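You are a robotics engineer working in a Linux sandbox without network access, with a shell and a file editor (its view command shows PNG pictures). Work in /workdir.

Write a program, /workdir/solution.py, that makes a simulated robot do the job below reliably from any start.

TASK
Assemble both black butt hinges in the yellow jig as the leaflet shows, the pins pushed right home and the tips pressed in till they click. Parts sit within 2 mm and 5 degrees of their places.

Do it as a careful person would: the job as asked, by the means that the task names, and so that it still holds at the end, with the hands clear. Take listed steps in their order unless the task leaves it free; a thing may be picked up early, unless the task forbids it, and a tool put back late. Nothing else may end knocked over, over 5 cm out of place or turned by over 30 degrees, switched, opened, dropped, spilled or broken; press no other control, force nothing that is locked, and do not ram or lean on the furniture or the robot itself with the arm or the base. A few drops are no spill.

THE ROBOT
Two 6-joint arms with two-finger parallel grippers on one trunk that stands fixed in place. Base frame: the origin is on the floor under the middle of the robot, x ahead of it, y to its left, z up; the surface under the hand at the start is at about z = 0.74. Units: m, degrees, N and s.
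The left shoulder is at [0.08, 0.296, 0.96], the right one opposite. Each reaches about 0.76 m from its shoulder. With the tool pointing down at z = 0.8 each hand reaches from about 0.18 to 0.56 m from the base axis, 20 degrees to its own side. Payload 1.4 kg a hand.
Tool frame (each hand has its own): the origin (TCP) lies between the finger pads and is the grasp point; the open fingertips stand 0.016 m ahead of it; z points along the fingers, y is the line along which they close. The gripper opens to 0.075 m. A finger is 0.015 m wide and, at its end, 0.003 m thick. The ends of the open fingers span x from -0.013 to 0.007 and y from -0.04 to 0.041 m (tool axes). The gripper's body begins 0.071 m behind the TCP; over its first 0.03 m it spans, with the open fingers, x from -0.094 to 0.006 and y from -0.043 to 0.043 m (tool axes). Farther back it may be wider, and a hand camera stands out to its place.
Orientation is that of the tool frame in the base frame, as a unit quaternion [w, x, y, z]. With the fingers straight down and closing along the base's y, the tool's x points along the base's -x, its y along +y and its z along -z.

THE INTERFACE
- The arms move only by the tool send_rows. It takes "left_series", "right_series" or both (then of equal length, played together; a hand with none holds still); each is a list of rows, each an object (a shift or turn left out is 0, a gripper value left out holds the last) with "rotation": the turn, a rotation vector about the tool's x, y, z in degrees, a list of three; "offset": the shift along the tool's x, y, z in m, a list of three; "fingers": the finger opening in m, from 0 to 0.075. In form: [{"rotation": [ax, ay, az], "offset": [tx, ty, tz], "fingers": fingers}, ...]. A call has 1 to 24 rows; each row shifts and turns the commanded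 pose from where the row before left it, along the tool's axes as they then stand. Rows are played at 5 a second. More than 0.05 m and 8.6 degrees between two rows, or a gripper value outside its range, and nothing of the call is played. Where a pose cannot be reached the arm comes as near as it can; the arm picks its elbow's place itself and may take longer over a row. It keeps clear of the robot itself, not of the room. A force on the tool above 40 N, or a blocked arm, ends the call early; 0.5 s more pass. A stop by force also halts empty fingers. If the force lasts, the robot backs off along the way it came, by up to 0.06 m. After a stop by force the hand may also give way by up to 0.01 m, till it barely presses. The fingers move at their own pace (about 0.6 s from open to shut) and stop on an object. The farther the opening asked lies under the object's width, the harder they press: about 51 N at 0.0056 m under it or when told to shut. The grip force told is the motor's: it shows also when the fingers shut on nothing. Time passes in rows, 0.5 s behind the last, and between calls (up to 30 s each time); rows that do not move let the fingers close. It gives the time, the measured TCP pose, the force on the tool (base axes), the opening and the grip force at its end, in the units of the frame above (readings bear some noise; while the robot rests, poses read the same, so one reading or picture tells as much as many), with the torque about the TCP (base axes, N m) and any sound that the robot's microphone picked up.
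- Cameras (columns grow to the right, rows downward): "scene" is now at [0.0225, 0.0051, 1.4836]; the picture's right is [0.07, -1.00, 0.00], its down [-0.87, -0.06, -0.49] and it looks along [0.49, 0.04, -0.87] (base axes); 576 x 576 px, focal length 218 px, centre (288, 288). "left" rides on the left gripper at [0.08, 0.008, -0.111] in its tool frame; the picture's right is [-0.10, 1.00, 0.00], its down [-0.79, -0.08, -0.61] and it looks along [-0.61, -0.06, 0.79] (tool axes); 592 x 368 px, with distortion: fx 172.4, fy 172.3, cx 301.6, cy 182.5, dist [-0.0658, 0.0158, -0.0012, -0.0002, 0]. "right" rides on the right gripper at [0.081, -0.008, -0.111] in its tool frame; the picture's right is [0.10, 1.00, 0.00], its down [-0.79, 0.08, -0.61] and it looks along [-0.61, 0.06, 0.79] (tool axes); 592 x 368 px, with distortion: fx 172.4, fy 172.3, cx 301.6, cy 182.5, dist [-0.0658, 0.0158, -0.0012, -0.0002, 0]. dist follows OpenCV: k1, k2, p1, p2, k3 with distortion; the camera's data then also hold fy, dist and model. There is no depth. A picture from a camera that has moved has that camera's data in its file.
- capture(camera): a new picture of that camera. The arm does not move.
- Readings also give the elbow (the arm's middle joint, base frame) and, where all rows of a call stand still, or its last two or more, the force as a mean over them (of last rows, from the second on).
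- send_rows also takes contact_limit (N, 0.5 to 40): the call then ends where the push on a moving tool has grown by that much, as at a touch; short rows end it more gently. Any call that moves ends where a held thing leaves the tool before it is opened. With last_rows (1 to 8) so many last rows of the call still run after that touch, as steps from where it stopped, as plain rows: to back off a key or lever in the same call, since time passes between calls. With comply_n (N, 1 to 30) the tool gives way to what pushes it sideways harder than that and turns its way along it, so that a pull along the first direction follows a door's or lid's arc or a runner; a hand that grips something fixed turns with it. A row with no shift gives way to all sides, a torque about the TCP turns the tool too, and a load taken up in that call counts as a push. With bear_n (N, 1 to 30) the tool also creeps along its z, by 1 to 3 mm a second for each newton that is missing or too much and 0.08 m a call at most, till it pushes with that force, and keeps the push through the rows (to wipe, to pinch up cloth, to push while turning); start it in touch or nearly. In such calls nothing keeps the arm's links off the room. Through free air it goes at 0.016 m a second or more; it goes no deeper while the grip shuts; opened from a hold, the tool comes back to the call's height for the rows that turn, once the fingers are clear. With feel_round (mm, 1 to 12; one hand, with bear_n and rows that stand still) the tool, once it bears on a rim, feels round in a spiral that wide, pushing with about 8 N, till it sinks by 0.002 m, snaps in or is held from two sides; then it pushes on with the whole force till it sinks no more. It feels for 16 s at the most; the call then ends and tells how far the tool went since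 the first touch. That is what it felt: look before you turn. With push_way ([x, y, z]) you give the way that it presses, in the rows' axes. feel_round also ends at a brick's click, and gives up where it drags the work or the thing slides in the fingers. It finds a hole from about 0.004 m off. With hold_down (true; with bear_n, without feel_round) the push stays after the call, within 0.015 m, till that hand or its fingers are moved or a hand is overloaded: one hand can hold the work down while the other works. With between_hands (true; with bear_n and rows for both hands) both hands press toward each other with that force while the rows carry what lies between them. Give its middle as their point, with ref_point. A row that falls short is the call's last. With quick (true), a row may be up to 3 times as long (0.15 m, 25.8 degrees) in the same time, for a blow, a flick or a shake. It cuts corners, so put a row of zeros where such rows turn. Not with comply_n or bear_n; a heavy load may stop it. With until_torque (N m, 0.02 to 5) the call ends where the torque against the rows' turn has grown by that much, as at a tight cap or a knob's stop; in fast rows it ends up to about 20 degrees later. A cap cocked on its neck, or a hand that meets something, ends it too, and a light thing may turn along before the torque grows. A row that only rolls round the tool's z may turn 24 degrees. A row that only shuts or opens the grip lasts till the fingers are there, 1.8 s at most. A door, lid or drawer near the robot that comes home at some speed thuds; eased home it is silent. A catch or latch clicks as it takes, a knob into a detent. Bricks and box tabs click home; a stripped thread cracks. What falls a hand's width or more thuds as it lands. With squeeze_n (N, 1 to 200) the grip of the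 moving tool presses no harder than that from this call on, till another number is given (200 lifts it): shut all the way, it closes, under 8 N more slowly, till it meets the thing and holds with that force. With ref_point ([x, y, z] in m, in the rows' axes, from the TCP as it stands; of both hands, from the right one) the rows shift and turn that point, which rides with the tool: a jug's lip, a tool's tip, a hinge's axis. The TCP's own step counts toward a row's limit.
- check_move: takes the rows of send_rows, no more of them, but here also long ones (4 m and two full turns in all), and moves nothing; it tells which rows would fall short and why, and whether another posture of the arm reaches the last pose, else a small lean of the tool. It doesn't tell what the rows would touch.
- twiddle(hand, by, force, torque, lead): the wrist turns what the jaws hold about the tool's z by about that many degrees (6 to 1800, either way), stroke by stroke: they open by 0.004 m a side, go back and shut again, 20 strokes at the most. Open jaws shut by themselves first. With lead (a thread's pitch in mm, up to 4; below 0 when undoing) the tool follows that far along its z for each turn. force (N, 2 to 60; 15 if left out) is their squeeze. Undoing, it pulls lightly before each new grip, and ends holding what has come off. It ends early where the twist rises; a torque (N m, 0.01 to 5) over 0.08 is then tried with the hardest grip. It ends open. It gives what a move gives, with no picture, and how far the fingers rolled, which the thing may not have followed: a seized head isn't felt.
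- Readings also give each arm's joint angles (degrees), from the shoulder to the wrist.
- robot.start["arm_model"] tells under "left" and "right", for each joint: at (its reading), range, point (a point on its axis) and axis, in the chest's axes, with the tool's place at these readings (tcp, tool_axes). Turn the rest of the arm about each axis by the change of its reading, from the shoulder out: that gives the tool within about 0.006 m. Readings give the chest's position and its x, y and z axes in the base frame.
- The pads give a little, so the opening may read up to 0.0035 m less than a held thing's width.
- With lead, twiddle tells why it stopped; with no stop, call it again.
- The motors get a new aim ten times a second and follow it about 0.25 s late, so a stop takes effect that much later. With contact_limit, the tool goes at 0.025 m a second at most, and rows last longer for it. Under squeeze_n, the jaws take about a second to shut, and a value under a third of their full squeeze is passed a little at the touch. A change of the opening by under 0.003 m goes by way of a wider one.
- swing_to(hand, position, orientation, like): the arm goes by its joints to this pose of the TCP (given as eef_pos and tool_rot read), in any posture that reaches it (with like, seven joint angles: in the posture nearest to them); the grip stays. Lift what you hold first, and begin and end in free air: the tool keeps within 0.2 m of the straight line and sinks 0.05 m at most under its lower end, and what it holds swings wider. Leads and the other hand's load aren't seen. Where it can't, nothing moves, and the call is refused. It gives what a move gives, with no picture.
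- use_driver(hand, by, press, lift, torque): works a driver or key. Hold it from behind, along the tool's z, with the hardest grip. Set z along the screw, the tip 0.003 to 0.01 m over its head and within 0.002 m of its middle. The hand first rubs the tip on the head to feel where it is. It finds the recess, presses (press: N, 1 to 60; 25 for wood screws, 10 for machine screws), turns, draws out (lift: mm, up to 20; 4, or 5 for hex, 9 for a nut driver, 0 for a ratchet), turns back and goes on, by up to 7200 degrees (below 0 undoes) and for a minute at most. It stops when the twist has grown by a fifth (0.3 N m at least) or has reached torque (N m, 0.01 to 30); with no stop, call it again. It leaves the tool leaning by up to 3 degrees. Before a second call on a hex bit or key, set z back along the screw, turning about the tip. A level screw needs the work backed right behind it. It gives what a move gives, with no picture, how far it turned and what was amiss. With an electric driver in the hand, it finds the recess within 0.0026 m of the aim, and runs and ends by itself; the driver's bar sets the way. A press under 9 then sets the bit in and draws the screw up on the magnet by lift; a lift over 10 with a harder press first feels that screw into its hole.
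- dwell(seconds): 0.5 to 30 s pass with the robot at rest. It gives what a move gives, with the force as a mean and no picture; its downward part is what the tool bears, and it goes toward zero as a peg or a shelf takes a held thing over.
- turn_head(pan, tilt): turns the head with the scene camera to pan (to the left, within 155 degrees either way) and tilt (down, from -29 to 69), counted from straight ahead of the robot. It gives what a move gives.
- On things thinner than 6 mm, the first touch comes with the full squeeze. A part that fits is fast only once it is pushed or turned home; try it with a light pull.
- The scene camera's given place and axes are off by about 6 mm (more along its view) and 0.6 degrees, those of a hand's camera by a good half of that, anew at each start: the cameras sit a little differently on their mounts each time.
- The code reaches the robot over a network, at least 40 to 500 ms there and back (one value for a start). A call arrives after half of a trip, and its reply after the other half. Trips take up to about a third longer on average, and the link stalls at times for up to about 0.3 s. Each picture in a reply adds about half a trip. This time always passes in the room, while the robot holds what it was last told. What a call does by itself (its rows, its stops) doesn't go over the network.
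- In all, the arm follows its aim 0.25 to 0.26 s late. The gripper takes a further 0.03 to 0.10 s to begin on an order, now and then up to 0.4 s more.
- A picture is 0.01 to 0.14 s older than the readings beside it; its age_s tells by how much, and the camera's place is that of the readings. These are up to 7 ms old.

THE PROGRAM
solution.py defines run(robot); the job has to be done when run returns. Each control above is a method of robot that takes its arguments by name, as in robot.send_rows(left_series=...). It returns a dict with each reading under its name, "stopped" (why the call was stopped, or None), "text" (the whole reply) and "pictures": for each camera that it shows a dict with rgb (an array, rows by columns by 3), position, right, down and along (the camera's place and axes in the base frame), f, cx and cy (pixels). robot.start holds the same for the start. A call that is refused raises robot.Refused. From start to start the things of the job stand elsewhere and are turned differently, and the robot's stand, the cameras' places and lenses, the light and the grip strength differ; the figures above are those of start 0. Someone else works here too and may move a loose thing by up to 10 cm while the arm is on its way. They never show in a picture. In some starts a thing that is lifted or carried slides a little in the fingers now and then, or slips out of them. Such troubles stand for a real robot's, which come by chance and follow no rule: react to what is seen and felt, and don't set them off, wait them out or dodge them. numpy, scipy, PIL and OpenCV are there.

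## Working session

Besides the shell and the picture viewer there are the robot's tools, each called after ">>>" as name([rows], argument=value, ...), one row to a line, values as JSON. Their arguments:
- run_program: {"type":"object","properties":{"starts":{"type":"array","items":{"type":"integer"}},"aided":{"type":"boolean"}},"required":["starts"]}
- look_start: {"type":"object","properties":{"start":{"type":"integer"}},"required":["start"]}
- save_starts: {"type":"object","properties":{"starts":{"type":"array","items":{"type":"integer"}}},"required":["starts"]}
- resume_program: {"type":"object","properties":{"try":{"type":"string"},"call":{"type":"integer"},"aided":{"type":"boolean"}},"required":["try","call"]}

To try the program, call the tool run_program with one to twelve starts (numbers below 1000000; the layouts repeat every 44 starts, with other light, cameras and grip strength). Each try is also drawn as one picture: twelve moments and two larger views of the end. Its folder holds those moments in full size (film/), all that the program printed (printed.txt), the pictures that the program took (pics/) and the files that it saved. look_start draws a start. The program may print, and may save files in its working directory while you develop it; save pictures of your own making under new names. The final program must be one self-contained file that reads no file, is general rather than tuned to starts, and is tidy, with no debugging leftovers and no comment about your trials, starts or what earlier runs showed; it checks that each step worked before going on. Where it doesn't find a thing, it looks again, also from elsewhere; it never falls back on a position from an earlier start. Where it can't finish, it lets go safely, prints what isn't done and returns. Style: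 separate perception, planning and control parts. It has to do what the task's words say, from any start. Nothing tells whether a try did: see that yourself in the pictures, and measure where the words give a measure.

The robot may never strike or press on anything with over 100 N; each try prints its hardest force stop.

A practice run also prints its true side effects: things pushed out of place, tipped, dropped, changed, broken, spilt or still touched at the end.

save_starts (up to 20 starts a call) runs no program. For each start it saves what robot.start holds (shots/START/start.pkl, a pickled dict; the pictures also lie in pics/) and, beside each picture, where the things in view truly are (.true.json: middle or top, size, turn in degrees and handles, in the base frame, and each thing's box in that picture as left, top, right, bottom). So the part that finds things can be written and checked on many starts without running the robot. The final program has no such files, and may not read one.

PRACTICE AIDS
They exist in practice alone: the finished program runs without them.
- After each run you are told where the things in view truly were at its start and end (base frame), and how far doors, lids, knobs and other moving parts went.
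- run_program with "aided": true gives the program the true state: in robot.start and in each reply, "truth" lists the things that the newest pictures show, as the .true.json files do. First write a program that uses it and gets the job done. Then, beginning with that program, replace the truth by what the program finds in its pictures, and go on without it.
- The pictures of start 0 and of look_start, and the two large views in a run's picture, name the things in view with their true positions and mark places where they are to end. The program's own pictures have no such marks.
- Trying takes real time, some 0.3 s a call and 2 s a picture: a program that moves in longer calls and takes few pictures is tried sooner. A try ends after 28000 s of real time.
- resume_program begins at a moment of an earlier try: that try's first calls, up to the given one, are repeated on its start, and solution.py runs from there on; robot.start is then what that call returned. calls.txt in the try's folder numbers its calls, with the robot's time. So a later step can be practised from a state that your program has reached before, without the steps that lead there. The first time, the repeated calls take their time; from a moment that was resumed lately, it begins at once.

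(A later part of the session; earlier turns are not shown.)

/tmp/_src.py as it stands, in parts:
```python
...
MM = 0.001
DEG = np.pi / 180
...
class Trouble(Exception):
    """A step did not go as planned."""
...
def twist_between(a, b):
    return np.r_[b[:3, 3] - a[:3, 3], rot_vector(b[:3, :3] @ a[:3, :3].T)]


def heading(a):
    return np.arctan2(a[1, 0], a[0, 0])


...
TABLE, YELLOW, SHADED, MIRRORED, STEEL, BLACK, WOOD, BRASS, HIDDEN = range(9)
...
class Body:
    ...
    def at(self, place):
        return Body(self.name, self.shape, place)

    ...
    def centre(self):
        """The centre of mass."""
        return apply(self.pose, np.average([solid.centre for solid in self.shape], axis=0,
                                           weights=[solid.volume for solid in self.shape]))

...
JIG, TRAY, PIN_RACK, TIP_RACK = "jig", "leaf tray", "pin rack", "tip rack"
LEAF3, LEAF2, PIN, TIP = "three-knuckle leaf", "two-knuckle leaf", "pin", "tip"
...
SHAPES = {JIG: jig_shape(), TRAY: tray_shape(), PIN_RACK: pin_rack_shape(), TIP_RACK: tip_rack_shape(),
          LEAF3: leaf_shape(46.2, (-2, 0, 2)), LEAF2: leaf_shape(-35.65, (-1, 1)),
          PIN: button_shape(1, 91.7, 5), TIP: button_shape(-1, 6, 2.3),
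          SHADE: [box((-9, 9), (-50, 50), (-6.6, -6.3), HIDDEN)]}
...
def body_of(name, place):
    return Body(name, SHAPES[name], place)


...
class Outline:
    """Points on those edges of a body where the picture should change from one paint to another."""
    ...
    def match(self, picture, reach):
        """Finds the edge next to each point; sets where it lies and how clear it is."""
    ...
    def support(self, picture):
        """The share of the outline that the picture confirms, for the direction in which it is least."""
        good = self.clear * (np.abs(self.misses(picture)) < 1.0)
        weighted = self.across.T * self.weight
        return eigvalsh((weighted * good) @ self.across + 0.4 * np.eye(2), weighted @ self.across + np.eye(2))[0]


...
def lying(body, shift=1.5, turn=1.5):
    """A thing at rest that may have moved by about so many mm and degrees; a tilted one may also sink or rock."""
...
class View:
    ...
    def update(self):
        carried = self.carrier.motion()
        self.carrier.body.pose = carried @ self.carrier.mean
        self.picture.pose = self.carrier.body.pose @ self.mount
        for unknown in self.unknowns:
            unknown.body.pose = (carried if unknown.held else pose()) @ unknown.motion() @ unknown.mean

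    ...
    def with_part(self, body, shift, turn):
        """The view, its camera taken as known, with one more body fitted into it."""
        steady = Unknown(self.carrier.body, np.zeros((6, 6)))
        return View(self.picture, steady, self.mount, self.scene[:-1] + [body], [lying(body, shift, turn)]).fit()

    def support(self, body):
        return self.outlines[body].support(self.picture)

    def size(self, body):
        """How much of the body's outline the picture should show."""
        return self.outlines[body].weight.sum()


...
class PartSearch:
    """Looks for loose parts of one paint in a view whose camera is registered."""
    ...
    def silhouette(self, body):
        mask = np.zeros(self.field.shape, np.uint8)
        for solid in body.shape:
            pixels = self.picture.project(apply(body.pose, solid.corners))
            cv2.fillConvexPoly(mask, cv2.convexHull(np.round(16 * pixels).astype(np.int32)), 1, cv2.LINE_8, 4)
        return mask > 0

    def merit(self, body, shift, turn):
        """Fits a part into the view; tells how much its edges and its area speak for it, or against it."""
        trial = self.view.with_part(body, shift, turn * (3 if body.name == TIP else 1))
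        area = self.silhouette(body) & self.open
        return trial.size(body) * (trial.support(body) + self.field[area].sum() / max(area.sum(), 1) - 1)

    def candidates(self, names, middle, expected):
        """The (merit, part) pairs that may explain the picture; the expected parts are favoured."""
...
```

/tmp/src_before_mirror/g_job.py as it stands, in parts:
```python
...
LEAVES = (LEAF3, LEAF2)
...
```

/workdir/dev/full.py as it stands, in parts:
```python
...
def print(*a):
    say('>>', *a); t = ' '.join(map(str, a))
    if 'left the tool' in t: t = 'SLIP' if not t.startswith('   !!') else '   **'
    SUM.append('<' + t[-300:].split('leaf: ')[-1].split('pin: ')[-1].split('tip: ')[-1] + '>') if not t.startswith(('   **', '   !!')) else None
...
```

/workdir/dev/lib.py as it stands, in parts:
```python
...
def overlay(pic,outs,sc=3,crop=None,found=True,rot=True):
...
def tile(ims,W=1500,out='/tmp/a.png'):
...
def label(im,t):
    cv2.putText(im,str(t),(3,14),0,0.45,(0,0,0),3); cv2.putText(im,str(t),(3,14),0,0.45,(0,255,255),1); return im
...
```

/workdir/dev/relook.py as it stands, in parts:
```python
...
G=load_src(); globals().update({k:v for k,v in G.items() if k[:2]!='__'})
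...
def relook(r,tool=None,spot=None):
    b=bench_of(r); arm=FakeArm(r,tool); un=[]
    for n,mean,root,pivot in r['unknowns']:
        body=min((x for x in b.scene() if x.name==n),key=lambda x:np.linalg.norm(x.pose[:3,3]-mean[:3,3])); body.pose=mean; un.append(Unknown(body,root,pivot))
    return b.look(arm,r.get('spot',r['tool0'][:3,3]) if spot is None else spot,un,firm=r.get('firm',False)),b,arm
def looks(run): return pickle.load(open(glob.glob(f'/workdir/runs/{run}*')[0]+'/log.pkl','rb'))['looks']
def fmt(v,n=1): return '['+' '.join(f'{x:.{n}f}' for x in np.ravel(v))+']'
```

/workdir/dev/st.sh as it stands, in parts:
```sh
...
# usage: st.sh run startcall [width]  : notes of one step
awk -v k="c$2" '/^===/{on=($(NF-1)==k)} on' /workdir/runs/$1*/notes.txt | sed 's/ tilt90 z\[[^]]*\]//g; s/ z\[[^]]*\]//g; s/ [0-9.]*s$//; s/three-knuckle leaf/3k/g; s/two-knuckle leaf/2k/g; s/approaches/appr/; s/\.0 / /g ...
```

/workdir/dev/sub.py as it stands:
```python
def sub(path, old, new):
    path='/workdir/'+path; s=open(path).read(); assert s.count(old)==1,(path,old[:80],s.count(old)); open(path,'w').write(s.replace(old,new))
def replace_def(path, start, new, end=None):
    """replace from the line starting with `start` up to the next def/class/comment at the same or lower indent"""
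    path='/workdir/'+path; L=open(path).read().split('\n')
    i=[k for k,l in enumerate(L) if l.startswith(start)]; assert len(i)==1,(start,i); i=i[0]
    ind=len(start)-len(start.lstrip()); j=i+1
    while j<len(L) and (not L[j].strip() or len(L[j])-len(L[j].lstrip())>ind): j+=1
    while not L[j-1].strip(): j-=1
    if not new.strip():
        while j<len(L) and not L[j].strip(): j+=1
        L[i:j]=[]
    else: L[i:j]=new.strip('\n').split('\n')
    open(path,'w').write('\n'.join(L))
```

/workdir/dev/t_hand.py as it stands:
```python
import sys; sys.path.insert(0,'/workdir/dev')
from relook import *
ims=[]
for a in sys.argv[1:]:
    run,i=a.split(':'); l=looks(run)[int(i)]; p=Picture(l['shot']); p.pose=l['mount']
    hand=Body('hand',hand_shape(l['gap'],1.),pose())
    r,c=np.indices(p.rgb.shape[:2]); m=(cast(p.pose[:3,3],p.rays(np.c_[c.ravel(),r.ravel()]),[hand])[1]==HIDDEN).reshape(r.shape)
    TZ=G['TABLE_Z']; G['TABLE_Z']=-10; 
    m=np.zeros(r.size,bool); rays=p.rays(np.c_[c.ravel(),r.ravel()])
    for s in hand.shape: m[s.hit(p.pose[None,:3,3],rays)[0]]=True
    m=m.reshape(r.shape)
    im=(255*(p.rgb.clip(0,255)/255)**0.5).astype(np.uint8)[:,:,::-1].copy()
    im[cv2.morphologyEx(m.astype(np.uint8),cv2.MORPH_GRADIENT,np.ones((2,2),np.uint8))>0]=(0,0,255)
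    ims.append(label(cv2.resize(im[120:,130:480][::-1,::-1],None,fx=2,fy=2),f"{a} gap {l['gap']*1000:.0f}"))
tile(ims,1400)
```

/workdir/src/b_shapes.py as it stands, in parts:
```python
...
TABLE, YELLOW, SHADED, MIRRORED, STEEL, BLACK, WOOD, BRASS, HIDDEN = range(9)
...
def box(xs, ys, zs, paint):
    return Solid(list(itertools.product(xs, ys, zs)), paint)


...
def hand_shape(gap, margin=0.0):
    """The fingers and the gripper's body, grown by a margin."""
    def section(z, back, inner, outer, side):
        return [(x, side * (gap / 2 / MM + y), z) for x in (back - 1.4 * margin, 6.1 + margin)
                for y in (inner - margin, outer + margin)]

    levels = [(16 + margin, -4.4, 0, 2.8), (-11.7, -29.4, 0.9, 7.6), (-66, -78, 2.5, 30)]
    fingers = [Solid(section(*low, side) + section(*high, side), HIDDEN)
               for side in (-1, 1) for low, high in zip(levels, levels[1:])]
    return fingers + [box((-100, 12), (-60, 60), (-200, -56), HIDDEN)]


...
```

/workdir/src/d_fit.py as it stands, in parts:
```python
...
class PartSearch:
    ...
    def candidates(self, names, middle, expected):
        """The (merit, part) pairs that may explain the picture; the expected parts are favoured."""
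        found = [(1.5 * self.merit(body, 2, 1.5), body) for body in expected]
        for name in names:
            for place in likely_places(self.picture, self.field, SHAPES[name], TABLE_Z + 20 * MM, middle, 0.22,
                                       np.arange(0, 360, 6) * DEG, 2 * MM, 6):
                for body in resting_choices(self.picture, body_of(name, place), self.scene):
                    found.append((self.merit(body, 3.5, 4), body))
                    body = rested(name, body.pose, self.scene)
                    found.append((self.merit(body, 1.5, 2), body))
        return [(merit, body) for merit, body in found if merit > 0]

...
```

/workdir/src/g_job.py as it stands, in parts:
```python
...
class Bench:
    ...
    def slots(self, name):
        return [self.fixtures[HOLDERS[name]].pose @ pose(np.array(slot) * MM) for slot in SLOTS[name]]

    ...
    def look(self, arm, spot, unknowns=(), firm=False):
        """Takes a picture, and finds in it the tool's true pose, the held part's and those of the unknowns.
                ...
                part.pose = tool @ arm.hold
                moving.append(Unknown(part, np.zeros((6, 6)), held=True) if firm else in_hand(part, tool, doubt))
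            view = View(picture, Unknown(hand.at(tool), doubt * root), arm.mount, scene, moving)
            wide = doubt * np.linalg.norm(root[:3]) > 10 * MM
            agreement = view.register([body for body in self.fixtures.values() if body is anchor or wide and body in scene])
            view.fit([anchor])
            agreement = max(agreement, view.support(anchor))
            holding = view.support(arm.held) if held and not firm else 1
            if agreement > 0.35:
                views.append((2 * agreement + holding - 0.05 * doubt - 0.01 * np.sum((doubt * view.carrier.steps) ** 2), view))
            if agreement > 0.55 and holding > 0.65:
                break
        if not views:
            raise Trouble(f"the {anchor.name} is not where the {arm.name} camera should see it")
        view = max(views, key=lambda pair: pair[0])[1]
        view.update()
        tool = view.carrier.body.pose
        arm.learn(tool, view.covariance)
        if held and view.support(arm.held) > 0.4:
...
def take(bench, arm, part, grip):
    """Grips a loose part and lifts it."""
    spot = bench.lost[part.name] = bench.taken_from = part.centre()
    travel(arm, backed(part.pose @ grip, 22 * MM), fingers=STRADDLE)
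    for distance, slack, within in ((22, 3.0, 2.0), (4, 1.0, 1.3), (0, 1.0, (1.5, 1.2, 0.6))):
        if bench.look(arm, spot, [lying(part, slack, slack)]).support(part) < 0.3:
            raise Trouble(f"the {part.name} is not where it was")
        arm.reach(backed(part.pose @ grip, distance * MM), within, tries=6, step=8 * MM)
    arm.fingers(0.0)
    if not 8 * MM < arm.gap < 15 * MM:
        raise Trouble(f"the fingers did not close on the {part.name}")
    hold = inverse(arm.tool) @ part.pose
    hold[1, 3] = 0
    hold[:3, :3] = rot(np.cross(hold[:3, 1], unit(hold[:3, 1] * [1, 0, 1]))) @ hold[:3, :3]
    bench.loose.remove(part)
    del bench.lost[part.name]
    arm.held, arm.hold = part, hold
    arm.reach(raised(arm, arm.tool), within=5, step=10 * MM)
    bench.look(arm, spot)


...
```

View /tmp/a.png

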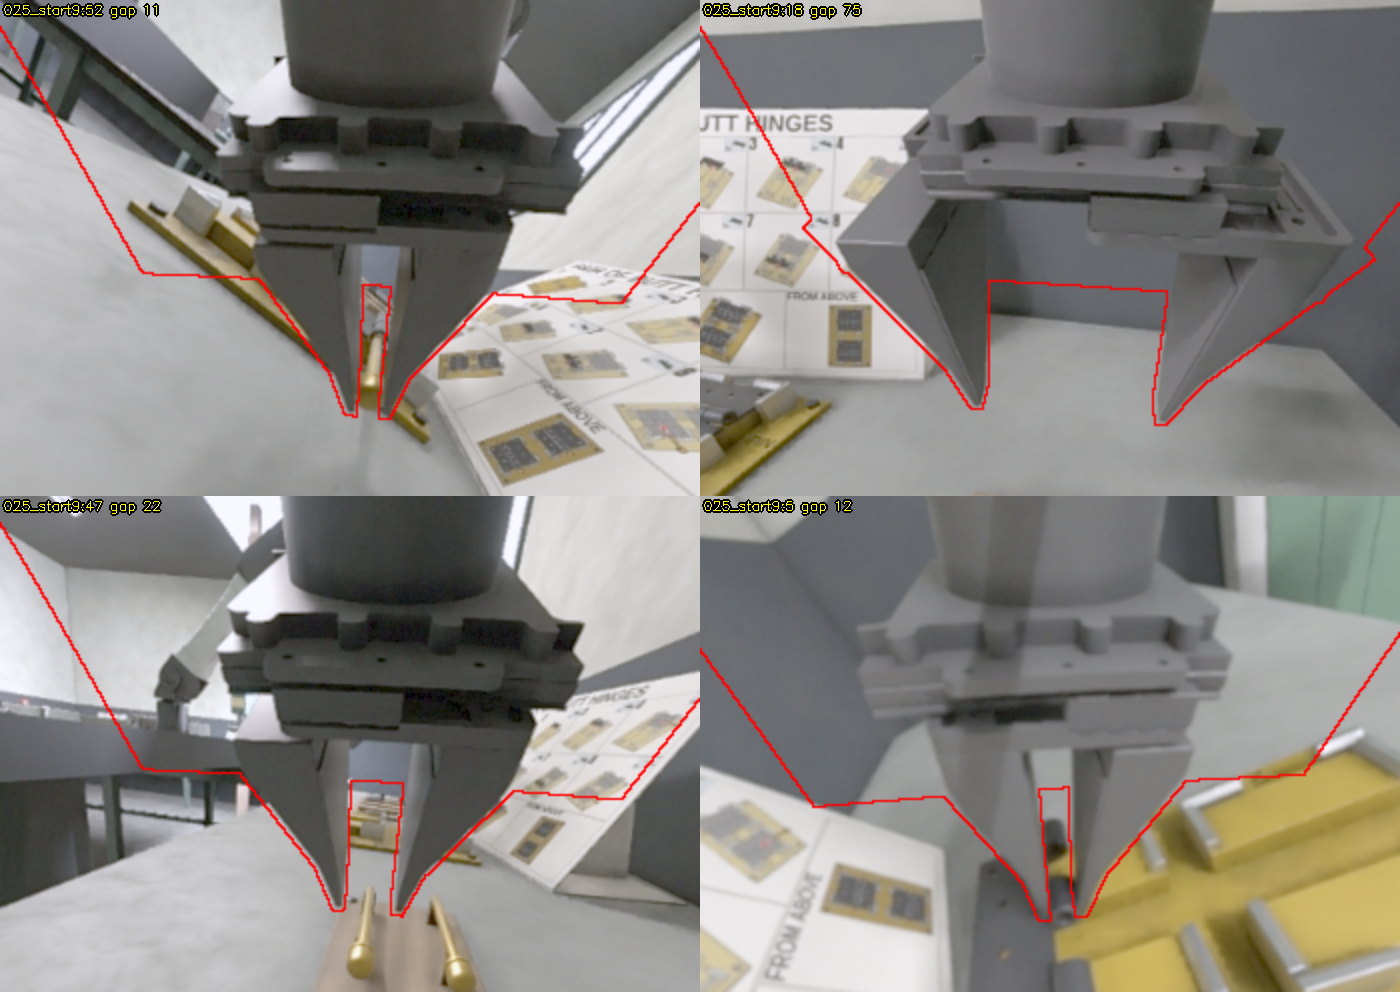

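```bash
cd /workdir; python3 - <<'E'
import sys; sys.path.insert(0,'dev')
from sub import *
sub('src/b_shapes.py','''    return fingers + [box((-100, 12), (-60, 60), (-200, -56), HIDDEN)]''','''    half = gap / 2 / MM + 30 + margin
    return fingers + [box((-100, 7 + margin), (-half, half), (-80, -65 + margin), HIDDEN),
                      box((-100, 12 + margin), (-43 - margin, 43 + margin), (-200, -72 + margin), HIDDEN)]''')
sub('src/g_job.py','''        if bench.look(arm, spot, [lying(part, slack, slack)]).support(part) < 0.3:
            raise Trouble(f"the {part.name} is not where it was")
''','''        before = part.pose
        if bench.look(arm, spot, [lying(part, slack, slack)]).support(part) < 0.3:
            part.pose = before
            if distance:        # at the last look the fingers hide too much to be sure
                raise Trouble(f"the {part.name} is not where it was")
''')
E
python3 dev/t_hand.py 025_start9:52 025_start9:18; cat dev/t_survey.py; cat > /tmp/t.py <<'E'
import sys; sys.path.insert(0,'/workdir/dev')
from relook import *
L=looks('025_start9')
for i in (28,29,30,31,33,34,35,52,53,54):
    l=L[i]
    try:
        v,b,a=relook(l); print(i,fmt(twist_between(l['tool0'],v.carrier.body.pose)*U),[f'{v.support(x):.2f}/{v.size(x):.0f}' for x in v.outlines], l.get('line','')[20:90])
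    except Trouble as t: print(i,t)
E
python3 /tmp/t.py
```

```text
import sys; sys.path.insert(0,'/workdir/dev')
from relook import *
ims=[]
for run in sys.argv[1:]:
    run,_,ids=run.partition(':'); ids=[int(x) for x in ids.split(',') if x]; L=looks(run); n=0
    for i,r in enumerate(L):
        if r['where']!='survey' or 'tool' not in r or (ids and i not in ids): continue
        n+=1
        if n>14: break
        b=bench_of(r); cam=(r['tool0']@r['mount'])[:3,3]
        hold=min((TRAY,PIN_RACK,TIP_RACK),key=lambda k:np.linalg.norm(b.fixtures[k].pose[:2,3]-cam[:2]-[0.02,0]))
        names={TRAY:LEAVES,PIN_RACK:(PIN,),TIP_RACK:(TIP,)}[hold]; spot=b.fixtures[hold].pose[:3,3]+0.022*Z
        r=dict(r); r['scene0']=[x for k,x in enumerate(r['scene0']) if x[0] not in names or not 4<=k<4+r.get('nloose',9)]
        t0=time.time()
        try: view,b,arm=relook(r,spot=spot)
        except Trouble as t: print(run,i,t); continue
        ex=[body_of(k,s) for k in names for s in b.slots(k)]
        S=PartSearch(view,SHAPES[names[0]][0].paint); c=S.candidates(names,spot,ex); found=S.best(c)
        print(run,i,hold,len(c),f'{time.time()-t0:.1f}s',' | '.join(f"{p.name[:3]}{'*' if any(p is e for e in ex) else ''} {[m for m,q in c if q is p][0]:.1f} c{S.field[S.silhouette(p)&S.open].mean():.2f} {fmt(p.centre()*1000,0)} {heading(p.pose)/DEG:.0f} {'S' if b.in_slot(p) else 'stray'}" for p in found))
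        if ids:
            outs=[Outline(view.picture,p,view.scene+[p]) for p in [*found,*[e for e in ex if e not in found],b.fixtures[hold]]]
            for o in outs: o.match(view.picture,2)
            print('   ',[f'{o.support(view.picture):.2f}/{o.weight.sum():.0f}' for o in outs])
            ims.append(label(overlay(view.picture,outs,4),f'{run} L{i}'))
if ims: tile(ims)
28 [3.0 -1.5 0.2 -0.9 0.1 -0.2] ['0.61/268', '0.70/18'] r surprise[1.6 -1.0 -0.4 -0.8 -0.1 -0.8] sup 0.58/215 0.63/18 slid[-0.
29 [1.7 -3.3 2.1 -0.6 0.1 0.3] ['0.39/129', '0.70/16'] r surprise[2.0 3.0 -4.4 2.3 -0.4 -1.3] sup 0.47/58 0.62/18 slid[-0.1 -
30 [0.0 -1.5 1.4 -0.1 0.2 0.4] ['0.53/143', '0.59/16'] r surprise[0.8 -0.3 0.1 0.5 -0.1 -0.3] sup 0.40/69 0.59/17 slid[0.0 -0
31 [-0.2 -1.4 1.5 -1.0 0.3 0.9] ['0.40/149', '0.59/15'] r surprise[0.1 -0.2 -0.6 0.3 -0.2 -0.2] sup 0.38/71 0.59/17 slid[0.0 -
33 [-0.3 -3.4 2.0 -0.3 0.1 0.0] ['0.42/104', '0.58/23'] r surprise[3.0 3.2 -1.1 -0.2 0.1 -0.2] sup 0.49/37 0.56/19 slid[0.2 0.
34 [-0.6 0.1 1.5 -0.7 0.2 0.8] ['0.42/140', '0.62/17'] r surprise[-0.6 4.2 -3.7 1.9 -0.3 -0.8] sup 0.45/67 0.53/19 slid[-0.1 
35 the jig is not where the right camera should see it
52 [-0.4 -2.3 1.4 -0.6 0.2 0.6] ['0.46/135', '0.67/16'] r surprise[0.2 -0.1 -0.4 0.1 -0.1 -0.1] sup 0.35/66 0.67/16 slid[0.0 -
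53 the jig is not where the right camera should see it
54 the jig is not where the right camera should see it
```

View /tmp/a.png

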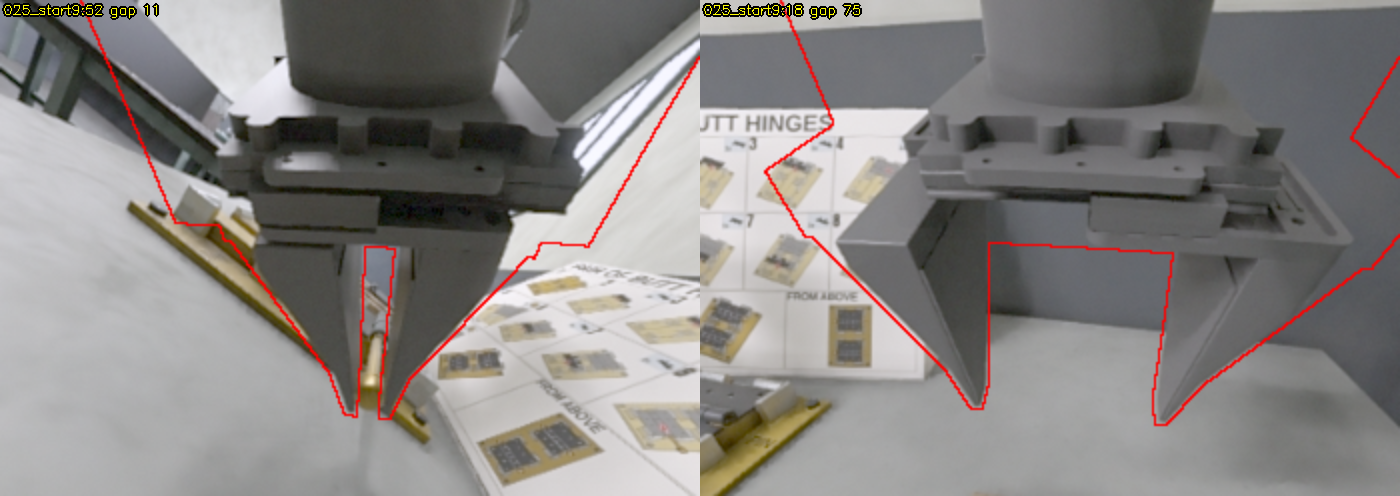

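```bash
cd /workdir; python3 - <<'E'
import sys; sys.path.insert(0,'dev')
from sub import *
sub('src/b_shapes.py','''box((-100, 12 + margin), (-43 - margin, 43 + margin), (-200, -72 + margin), HIDDEN)]''','''box((-100, 10 + margin), (-37 - margin, 37 + margin), (-200, -72 + margin), HIDDEN)]''')
E
cat > dev/t_re.py <<'E'
# refit looks with present src and draw:  t_re.py RUN scale crop|- looks...
import sys; sys.path.insert(0,'/workdir/dev')
from relook import *
L=looks(sys.argv[1]); ims=[]; crop=None if sys.argv[3]=='-' else tuple(map(int,sys.argv[3].split(',')))
made=[]; _V=G['View']
class V(_V):
    def __init__(s,*a): super().__init__(*a); made.append(s)
G['View']=V
for i in map(int,sys.argv[4:]):
    l=L[i]; made.clear()
    try: v,b,a=relook(l)
    except Trouble as t: v=made[0]; v.update(); print(t)
    print(i,fmt(twist_between(l['tool0'],v.carrier.body.pose)*U),[f'{v.support(x):.2f}/{v.size(x):.0f}' for x in v.outlines],len(made))
    ims.append(label(overlay(v.picture,list(v.outlines.values()),float(sys.argv[2]),crop),f'L{i}'))
tile(ims)
E
python3 dev/t_re.py 025_start9 5 - 53
```

```text
53 [0.9 -2.0 2.0 -0.5 0.2 0.7] ['0.39/155', '0.59/16'] 3
```

View /tmp/a.png

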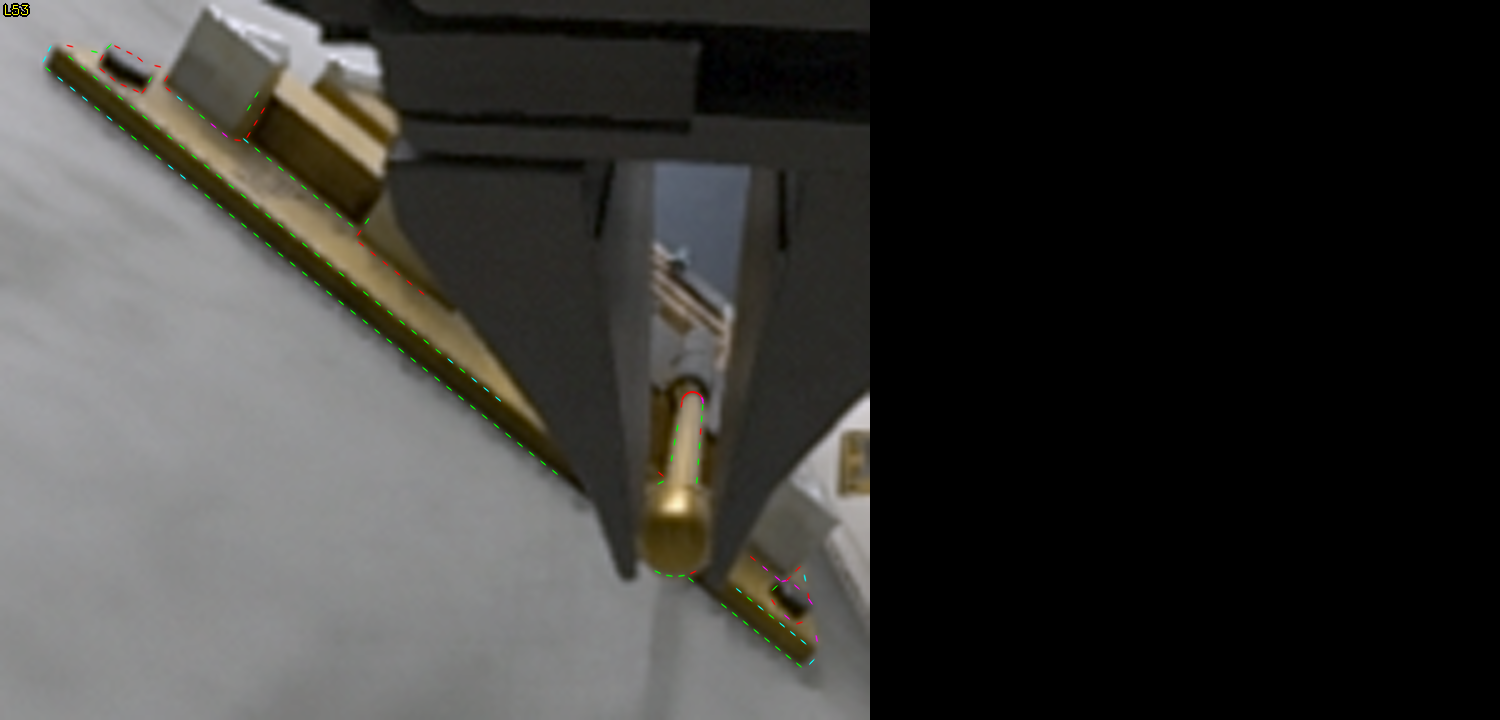

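```bash
cd /workdir; python3 - <<'E'
import sys; sys.path.insert(0,'dev')
from sub import *
sub('src/g_job.py','''            if agreement > 0.35:
                views.append((2 * agreement + holding - 0.05 * doubt - 0.01 * np.sum((doubt * view.carrier.steps) ** 2), view))
''','''            if agreement > (0.35 if wide or doubt > 1 else 0.2):
                surprise = 0.05 * doubt + 0.01 * np.sum((doubt * view.carrier.steps) ** 2)
                views.append((min(view.size(anchor) / 100, 2) * agreement + holding - surprise, view))
''')
E
python3 /tmp/t.py | cut -c1-70; cat > dev/t_survey2.py <<'E'
import sys; sys.path.insert(0,'/workdir/dev')
from relook import *
L=looks(sys.argv[1]); i,j=int(sys.argv[2]),int(sys.argv[3]); name={'p':PIN,'t':TIP,'3':LEAF3,'2':LEAF2}[sys.argv[4]]
names = LEAVES if name in LEAVES else (name,)
v,b,_=relook(L[i]); v2,_,_=relook(L[j]); spot=L[i]['spot']; paint=SHAPES[name][0].paint
ex=[body_of(k,s) for k in names for s in b.slots(k)]
S=PartSearch(v,paint); S2=PartSearch(v2,paint); c=S.candidates(names,spot,ex); ims=[]
for m,p in sorted(c,key=lambda x:-x[0])[:12]:
    before=p.pose; m2=S2.merit(p,0.6,1)
    print(p.name[:3],'*' if any(p is e for e in ex) else ' ',f'{m:.1f} {m2:.1f}',fmt(p.centre()*1000),f'{heading(p.pose)/DEG:.0f}')
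for vv in (v,v2):
    outs=[Outline(vv.picture,p,vv.scene+[p]) for p in ex]
    for o in outs: o.match(vv.picture,2)
    ims.append(overlay(vv.picture,outs,5))
tile(ims)
E
python3 dev/t_survey2.py 025_start9 18 19 p
```

```text
28 [3.0 -1.5 0.2 -0.9 0.1 -0.2] ['0.61/268', '0.70/18'] r surprise[1.6
29 [1.0 -0.8 0.5 -0.1 -0.2 -0.5] ['0.30/140', '0.70/15'] r surprise[2.
30 [-0.1 -1.4 1.2 -0.1 0.2 0.4] ['0.46/148', '0.59/16'] r surprise[0.8
31 [-0.6 -1.7 0.8 -0.4 0.2 0.7] ['0.47/154', '0.59/15'] r surprise[0.1
33 [-0.8 -1.7 1.5 -0.5 0.1 0.1] ['0.41/123', '0.59/21'] r surprise[3.0
34 [-0.7 0.2 1.7 -0.8 0.2 0.8] ['0.42/145', '0.62/17'] r surprise[-0.6
35 [-0.3 -1.3 1.7 -0.7 0.3 0.6] ['0.39/145', '0.69/17'] 
52 [-0.4 -2.6 1.3 -0.5 0.1 0.5] ['0.48/142', '0.67/16'] r surprise[0.2
53 [0.9 -2.0 2.0 -0.5 0.2 0.7] ['0.39/155', '0.59/16'] r surprise[0.9 
54 [-0.5 0.5 -0.2 -0.2 0.1 -0.0] ['0.28/152', '0.66/15'] r surprise[-0
pin * 56.6 18.4 [539.2 -271.2 764.3] 0
pin   40.7 21.0 [539.2 -271.4 764.1] 0
pin   38.0 19.3 [539.2 -271.2 764.1] 0
pin   35.2 19.3 [539.2 -271.2 764.1] 0
pin   27.5 0.4 [546.7 -273.3 752.6] 1
pin   27.3 2.8 [546.5 -273.2 753.0] 0
pin   13.3 5.8 [597.7 -273.4 753.1] -3
pin   7.6 1.0 [597.9 -273.7 753.2] -2
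pin   7.3 -18.5 [544.5 -241.4 752.2] -178
pin   6.7 2.3 [589.2 -272.3 762.0] -7
pin   2.9 -9.0 [546.4 -278.9 751.4] -1
pin   2.3 -6.4 [597.8 -244.3 752.6] -178
```

View /tmp/a.png

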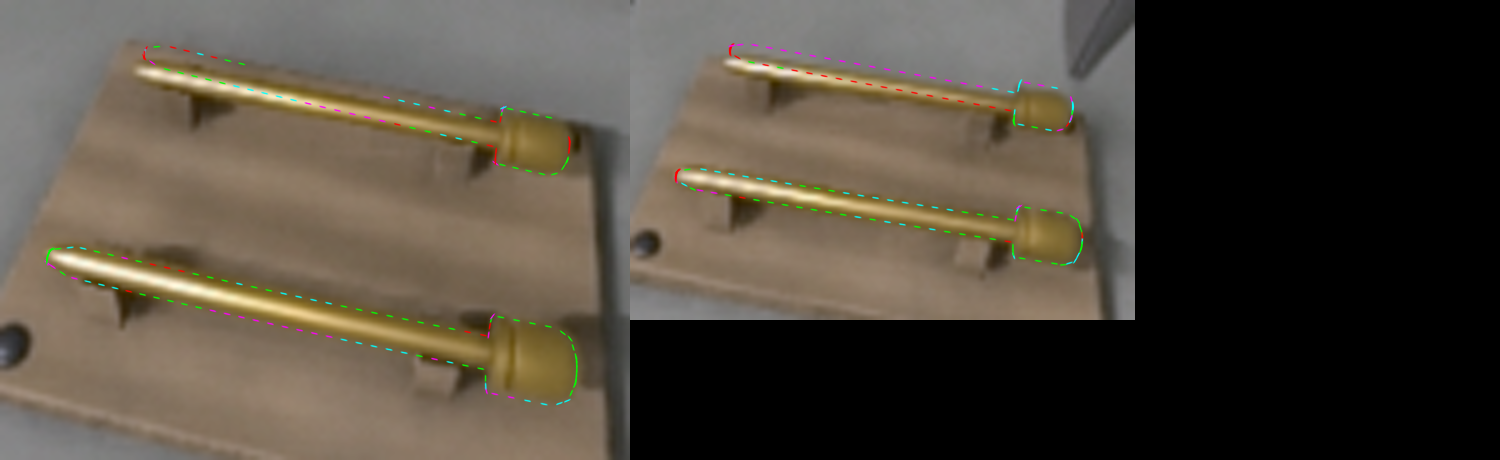

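```bash
cd /workdir; python3 - <<'E'
import sys; sys.path.insert(0,'dev')
from sub import *
sub('src/d_fit.py','''        found = [(1.5 * self.merit(body, 2, 1.5), body) for body in expected]
''','''        trials = [(body.at(body.pose), slack) for body in expected for slack in (0.4, 2)]
        found = [(1.5 * self.merit(body, slack, 0.75 * slack), body) for body, slack in trials]
''')
E
for p in "18 19" "21 22" "41 42" "44 45"; do python3 dev/t_survey2.py 025_start9 $p p | head -8 | tr '\n' '|'; echo; done
for r in 025_start39 025_start110 025_start104 025_start9; do echo $r; grep -h -B3 -A2 "sway" runs/$r/notes.txt | sed 's/ tilt90 z\[[^]]*\]//g; s/ z\[[^]]*\]//g; s/ [0-9.]*s$//; s/surprise.*injig/injig/; s/F\[[^]]*\]//g; s/\.0 / /g' | grep -v "^L.*check\|holes\|^--" | cut -c1-330; done
```

```text
pin   58.2 20.5 [539.3 -271.3 764.3] -0|pin   56.6 18.4 [539.2 -271.2 764.3] 0|pin   40.7 21.0 [539.2 -271.4 764.1] 0|pin   38.0 19.3 [539.2 -271.2 764.1] 0|pin   35.2 19.3 [539.2 -271.2 764.1] 0|pin   27.5 0.4 [546.7 -273.3 752.6] 1|pin   27.3 2.8 [546.5 -273.2 753.0] 0|pin   13.3 5.8 [597.7 -273.4 753.1] -3|
pin   55.4 19.0 [539.2 -270.7 764.3] -0|pin   52.0 4.9 [539.0 -270.8 764.3] 0|pin   40.0 16.6 [539.5 -270.8 764.1] -0|pin   36.8 19.4 [539.4 -270.8 764.1] -0|pin   25.7 -9.0 [545.3 -273.1 750.2] -1|pin   22.2 -10.2 [543.9 -272.4 752.2] -1|pin   20.6 -9.7 [544.5 -272.5 751.3] -2|pin   19.5 -9.2 [543.9 -272.4 752.2] -2|
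pin   65.2 23.6 [539.2 -270.8 764.3] -0|pin   61.2 23.3 [539.2 -270.7 764.3] -0|pin   45.3 23.7 [539.4 -270.8 764.1] 0|pin   44.0 22.5 [539.2 -270.8 764.1] 0|pin   41.2 27.9 [539.3 -270.9 764.1] 0|pin   17.9 -10.8 [543.8 -272.8 752.3] -1|pin   17.8 -10.7 [544.0 -272.9 752.1] -0|pin   10.3 -1.0 [596.5 -272.8 753.9] -1|
pin   62.8 17.4 [539.0 -271.0 764.3] 0|pin   51.3 18.0 [539.2 -271.0 764.3] -0|pin   37.3 18.2 [539.4 -270.9 764.1] -0|pin   34.5 18.1 [539.4 -270.9 764.1] -0|pin   19.2 6.2 [586.7 -271.3 764.3] 0|pin   7.6 -4.6 [596.9 -273.0 754.2] -2|
025_start39
L24 c92 approaches l injig[-0.9 1.3 16.2 0.5 -4.4 0.3] TRUE[39 0 45] err[0.5 1.2 0.6]
L25 c96 approaches l injig[-2.1 -0.6 17.7 0.1 -3.9 -0.1] TRUE[38 -2 46] err[0.4 1.5 1.3] tilt91
   feed False c98-104 short 9.9 till 0.5 miss [1 -1.3 9.9 -0.6 -0.6 0.1] F [-3 2.9 5.0] lead [1 0 -13 1 1 -0]
   sway True [1.8 -0.4 10.7] [1.9 0.4 10.3] [2 0.9 10.1] [2.1 2.4 10.0] [0.9 5.3 5.3] [0.7 0.1 0.7]
   feed True c110-111 short -0.5 till 0.5 miss [0.3 0.2 -0.5 -0 0.1 -0.1] F [-3.1 2.9 2.0] lead [1 -1 -4 -0 -0 0]
L81 c389 approaches l injig[0.3 -0.8 16 -0.2 0 -0.1] TRUE[-80 -1 46] err[0.7 0.2 0.5] tilt91
L82 c393 approaches l injig[-0 0.6 15.1 0.2 -0.3 -0.1] TRUE[-80 0 44] err[0.4 0.6 1.5] tilt91
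   feed False c393-398 short 12.2 till 0.5 miss [0.9 -1 12.2 -0.4 -0.3 -0.0] F [-0.2 -0.1 4.9] lead [0 1 -14 1 0 -0]
   sway True [0.5 -0.3 12.0] [0.9 -0.1 12.4] [0.5 1.1 11.7] [-1.3 3.3 5.1] [1.2 0.4 1.0]
   feed True c403-406 short 0.5 till 0.5 miss [0.4 0.4 0.5 -0 0.2 0.3] F [0 -0.7 2.3] lead [0 -0 -7 0 -0 -0]
025_start110
L25 c112 approaches l injig[-0.3 2.5 18.6 0.2 1 -0.1] TRUE[39 2 48] err[1.1 0.5 1.4] tilt91
L26 c115 approaches l injig[1.6 0.2 14.9 -0 -0.7 0.2] TRUE[41 -1 43] err[1 1.1 2.2] tilt91
   feed False c117-122 short 13.4 till 0.5 miss [1.2 -1.2 13.4 -0.1 -0.5 0.1] F [-2 0.4 5.5] lead [-2 0 -14 0 1 -1]
   sway True [1.5 0.5 13.3] [1.8 1.4 13.7] [1.5 1.8 13.6] [1.5 2.3 13.5] [-0.4 5.6 6.8] [-0.7 0.2 2.0]
   feed False c128-134 short 0.6 till 0.5 miss [0.1 1.1 0.6 0.4 -0.2 0.2] F [-1.1 0.3 7.0] lead [-1 -3 -15 -1 0 -1]
025_start104
L15 c75 approaches l injig[-1.5 1.2 26.6 0 -11.9 0.0] TRUE[39 1 53] err[0.2 0.1 1.0]
L16 c77 approaches l injig[-1.5 1.3 24.5 0.1 -12 -0.0] TRUE[39 1 51] err[0.3 0.3 0.9]
   feed False c77-85 short 4.9 till 0.5 miss [1.3 -1 4.9 -0.2 -0.5 -0.1] F [-4 2.7 5.5] lead [-1 0 -15 -0 0 0]
   sway True [1.8 0.3 5.2] [2.6 1.2 5.0] [2.9 1.7 4.9] [2.9 2.2 4.3] [3.4 2.8 4.8] [2.4 4.7 0.7] [0.2 -0.3 -0.9]
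   feed True c92-92 short -0.9 till 0.5 miss [0.2 -0.3 -0.9 -0.2 -0 0.4] F [-2.8 2.4 2.9] lead [-1 -1 -9 -0 -0 -0]
025_start9
L15 c69 approaches l injig[-2.4 0.8 28.3 0.4 -11.6 -0.6] TRUE[38 1 55] err[0.3 -0.1 0.9]
L16 c74 approaches l injig[-1.8 -0.1 22 0 -11.9 -0.0] TRUE[38 -1 49] err[0.9 0.9 0.5]
   feed False c76-83 short 4.7 till 0.5 miss [0.5 -0.4 4.7 0 -0.3 -0.2] F [-1.4 0.6 1.3] lead [1 -1 -5 -0 -0 0]
   sway True [1.4 1.7 5.2] [1.5 2.7 5.0] [1.8 3.9 0.1] [0.6 0.1 0.5]
   feed True c87-88 short 0.4 till 0.5 miss [0.7 0.2 0.4 0 -0.3 -0.0] F [-1.2 0.4 0.7] lead [0 -1 -2 -0 -0 -0]
L85 c420 approaches l injig[-0.7 0 19.4 -0 -0.1 -0.4] TRUE[-80 2 51] err[-0.3 -1.9 -1.1]
L86 c423 approaches l injig[-1.5 0.2 17.4 0 -0.2 -0.2] TRUE[-81 2 50] err[-0.1 -1.7 -2.1]
   feed False c427-433 short 9.8 till 0.5 miss [1.1 0.1 9.8 -0.3 -0.4 0.2] F [0.9 -0.7 7.5] lead [-3 0 -16 1 1 0]
   sway True [0.2 -1.6 9.4] [-0.2 -2.7 9.8] [-0.4 -3.1 9.5] [-0.8 -3.6 9.5] [-1.3 -6 0.7] [1 -1 -1.9]
   feed True c439-439 short -1.9 till 0.5 miss [1 -1 -1.9 -0.3 -0.3 0.0] F [-1.9 -0.5 0.7] lead [-3 2 -5 1 1 0]
```

```bash
cd /workdir; cat > /tmp/t.py <<'E'
import sys; sys.path.insert(0,'/workdir/dev')
from relook import *
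L=looks('025_start9'); ims=[]
for i in (18,19,21):
    v,b,_=relook(L[i]); S=PartSearch(v,BRASS)
    for s in b.slots(PIN):
        p=body_of(PIN,s); t=v.with_part(p,0.4,0.3); area=S.silhouette(p)&S.open
        print(i,fmt(twist_between(s,p.pose)*U),f'{t.support(p):.2f} {t.size(p):.0f} area {S.field[area].mean():.2f}')
    ims.append(overlay(v.picture,[t.outlines[p],v.outlines[b.fixtures[PIN_RACK]]],5))
tile(ims)
E
python3 /tmp/t.py
```

```text
18 [-0.6 0.1 -0.0 -0.0 -0.0 0.1] 0.77 78 area 0.73
18 [0.2 0.1 0.0 0.0 -0.0 -0.2] 0.36 61 area 0.62
19 [-0.9 0.1 -0.0 -0.0 -0.0 0.2] 0.76 59 area 0.64
19 [-1.1 0.0 -0.0 -0.0 0.0 0.3] 0.63 49 area 0.42
21 [-0.6 0.3 -0.0 -0.0 -0.0 0.0] 0.71 89 area 0.71
21 [-0.1 0.1 -0.0 0.0 0.0 -0.0] 0.41 64 area 0.63
```

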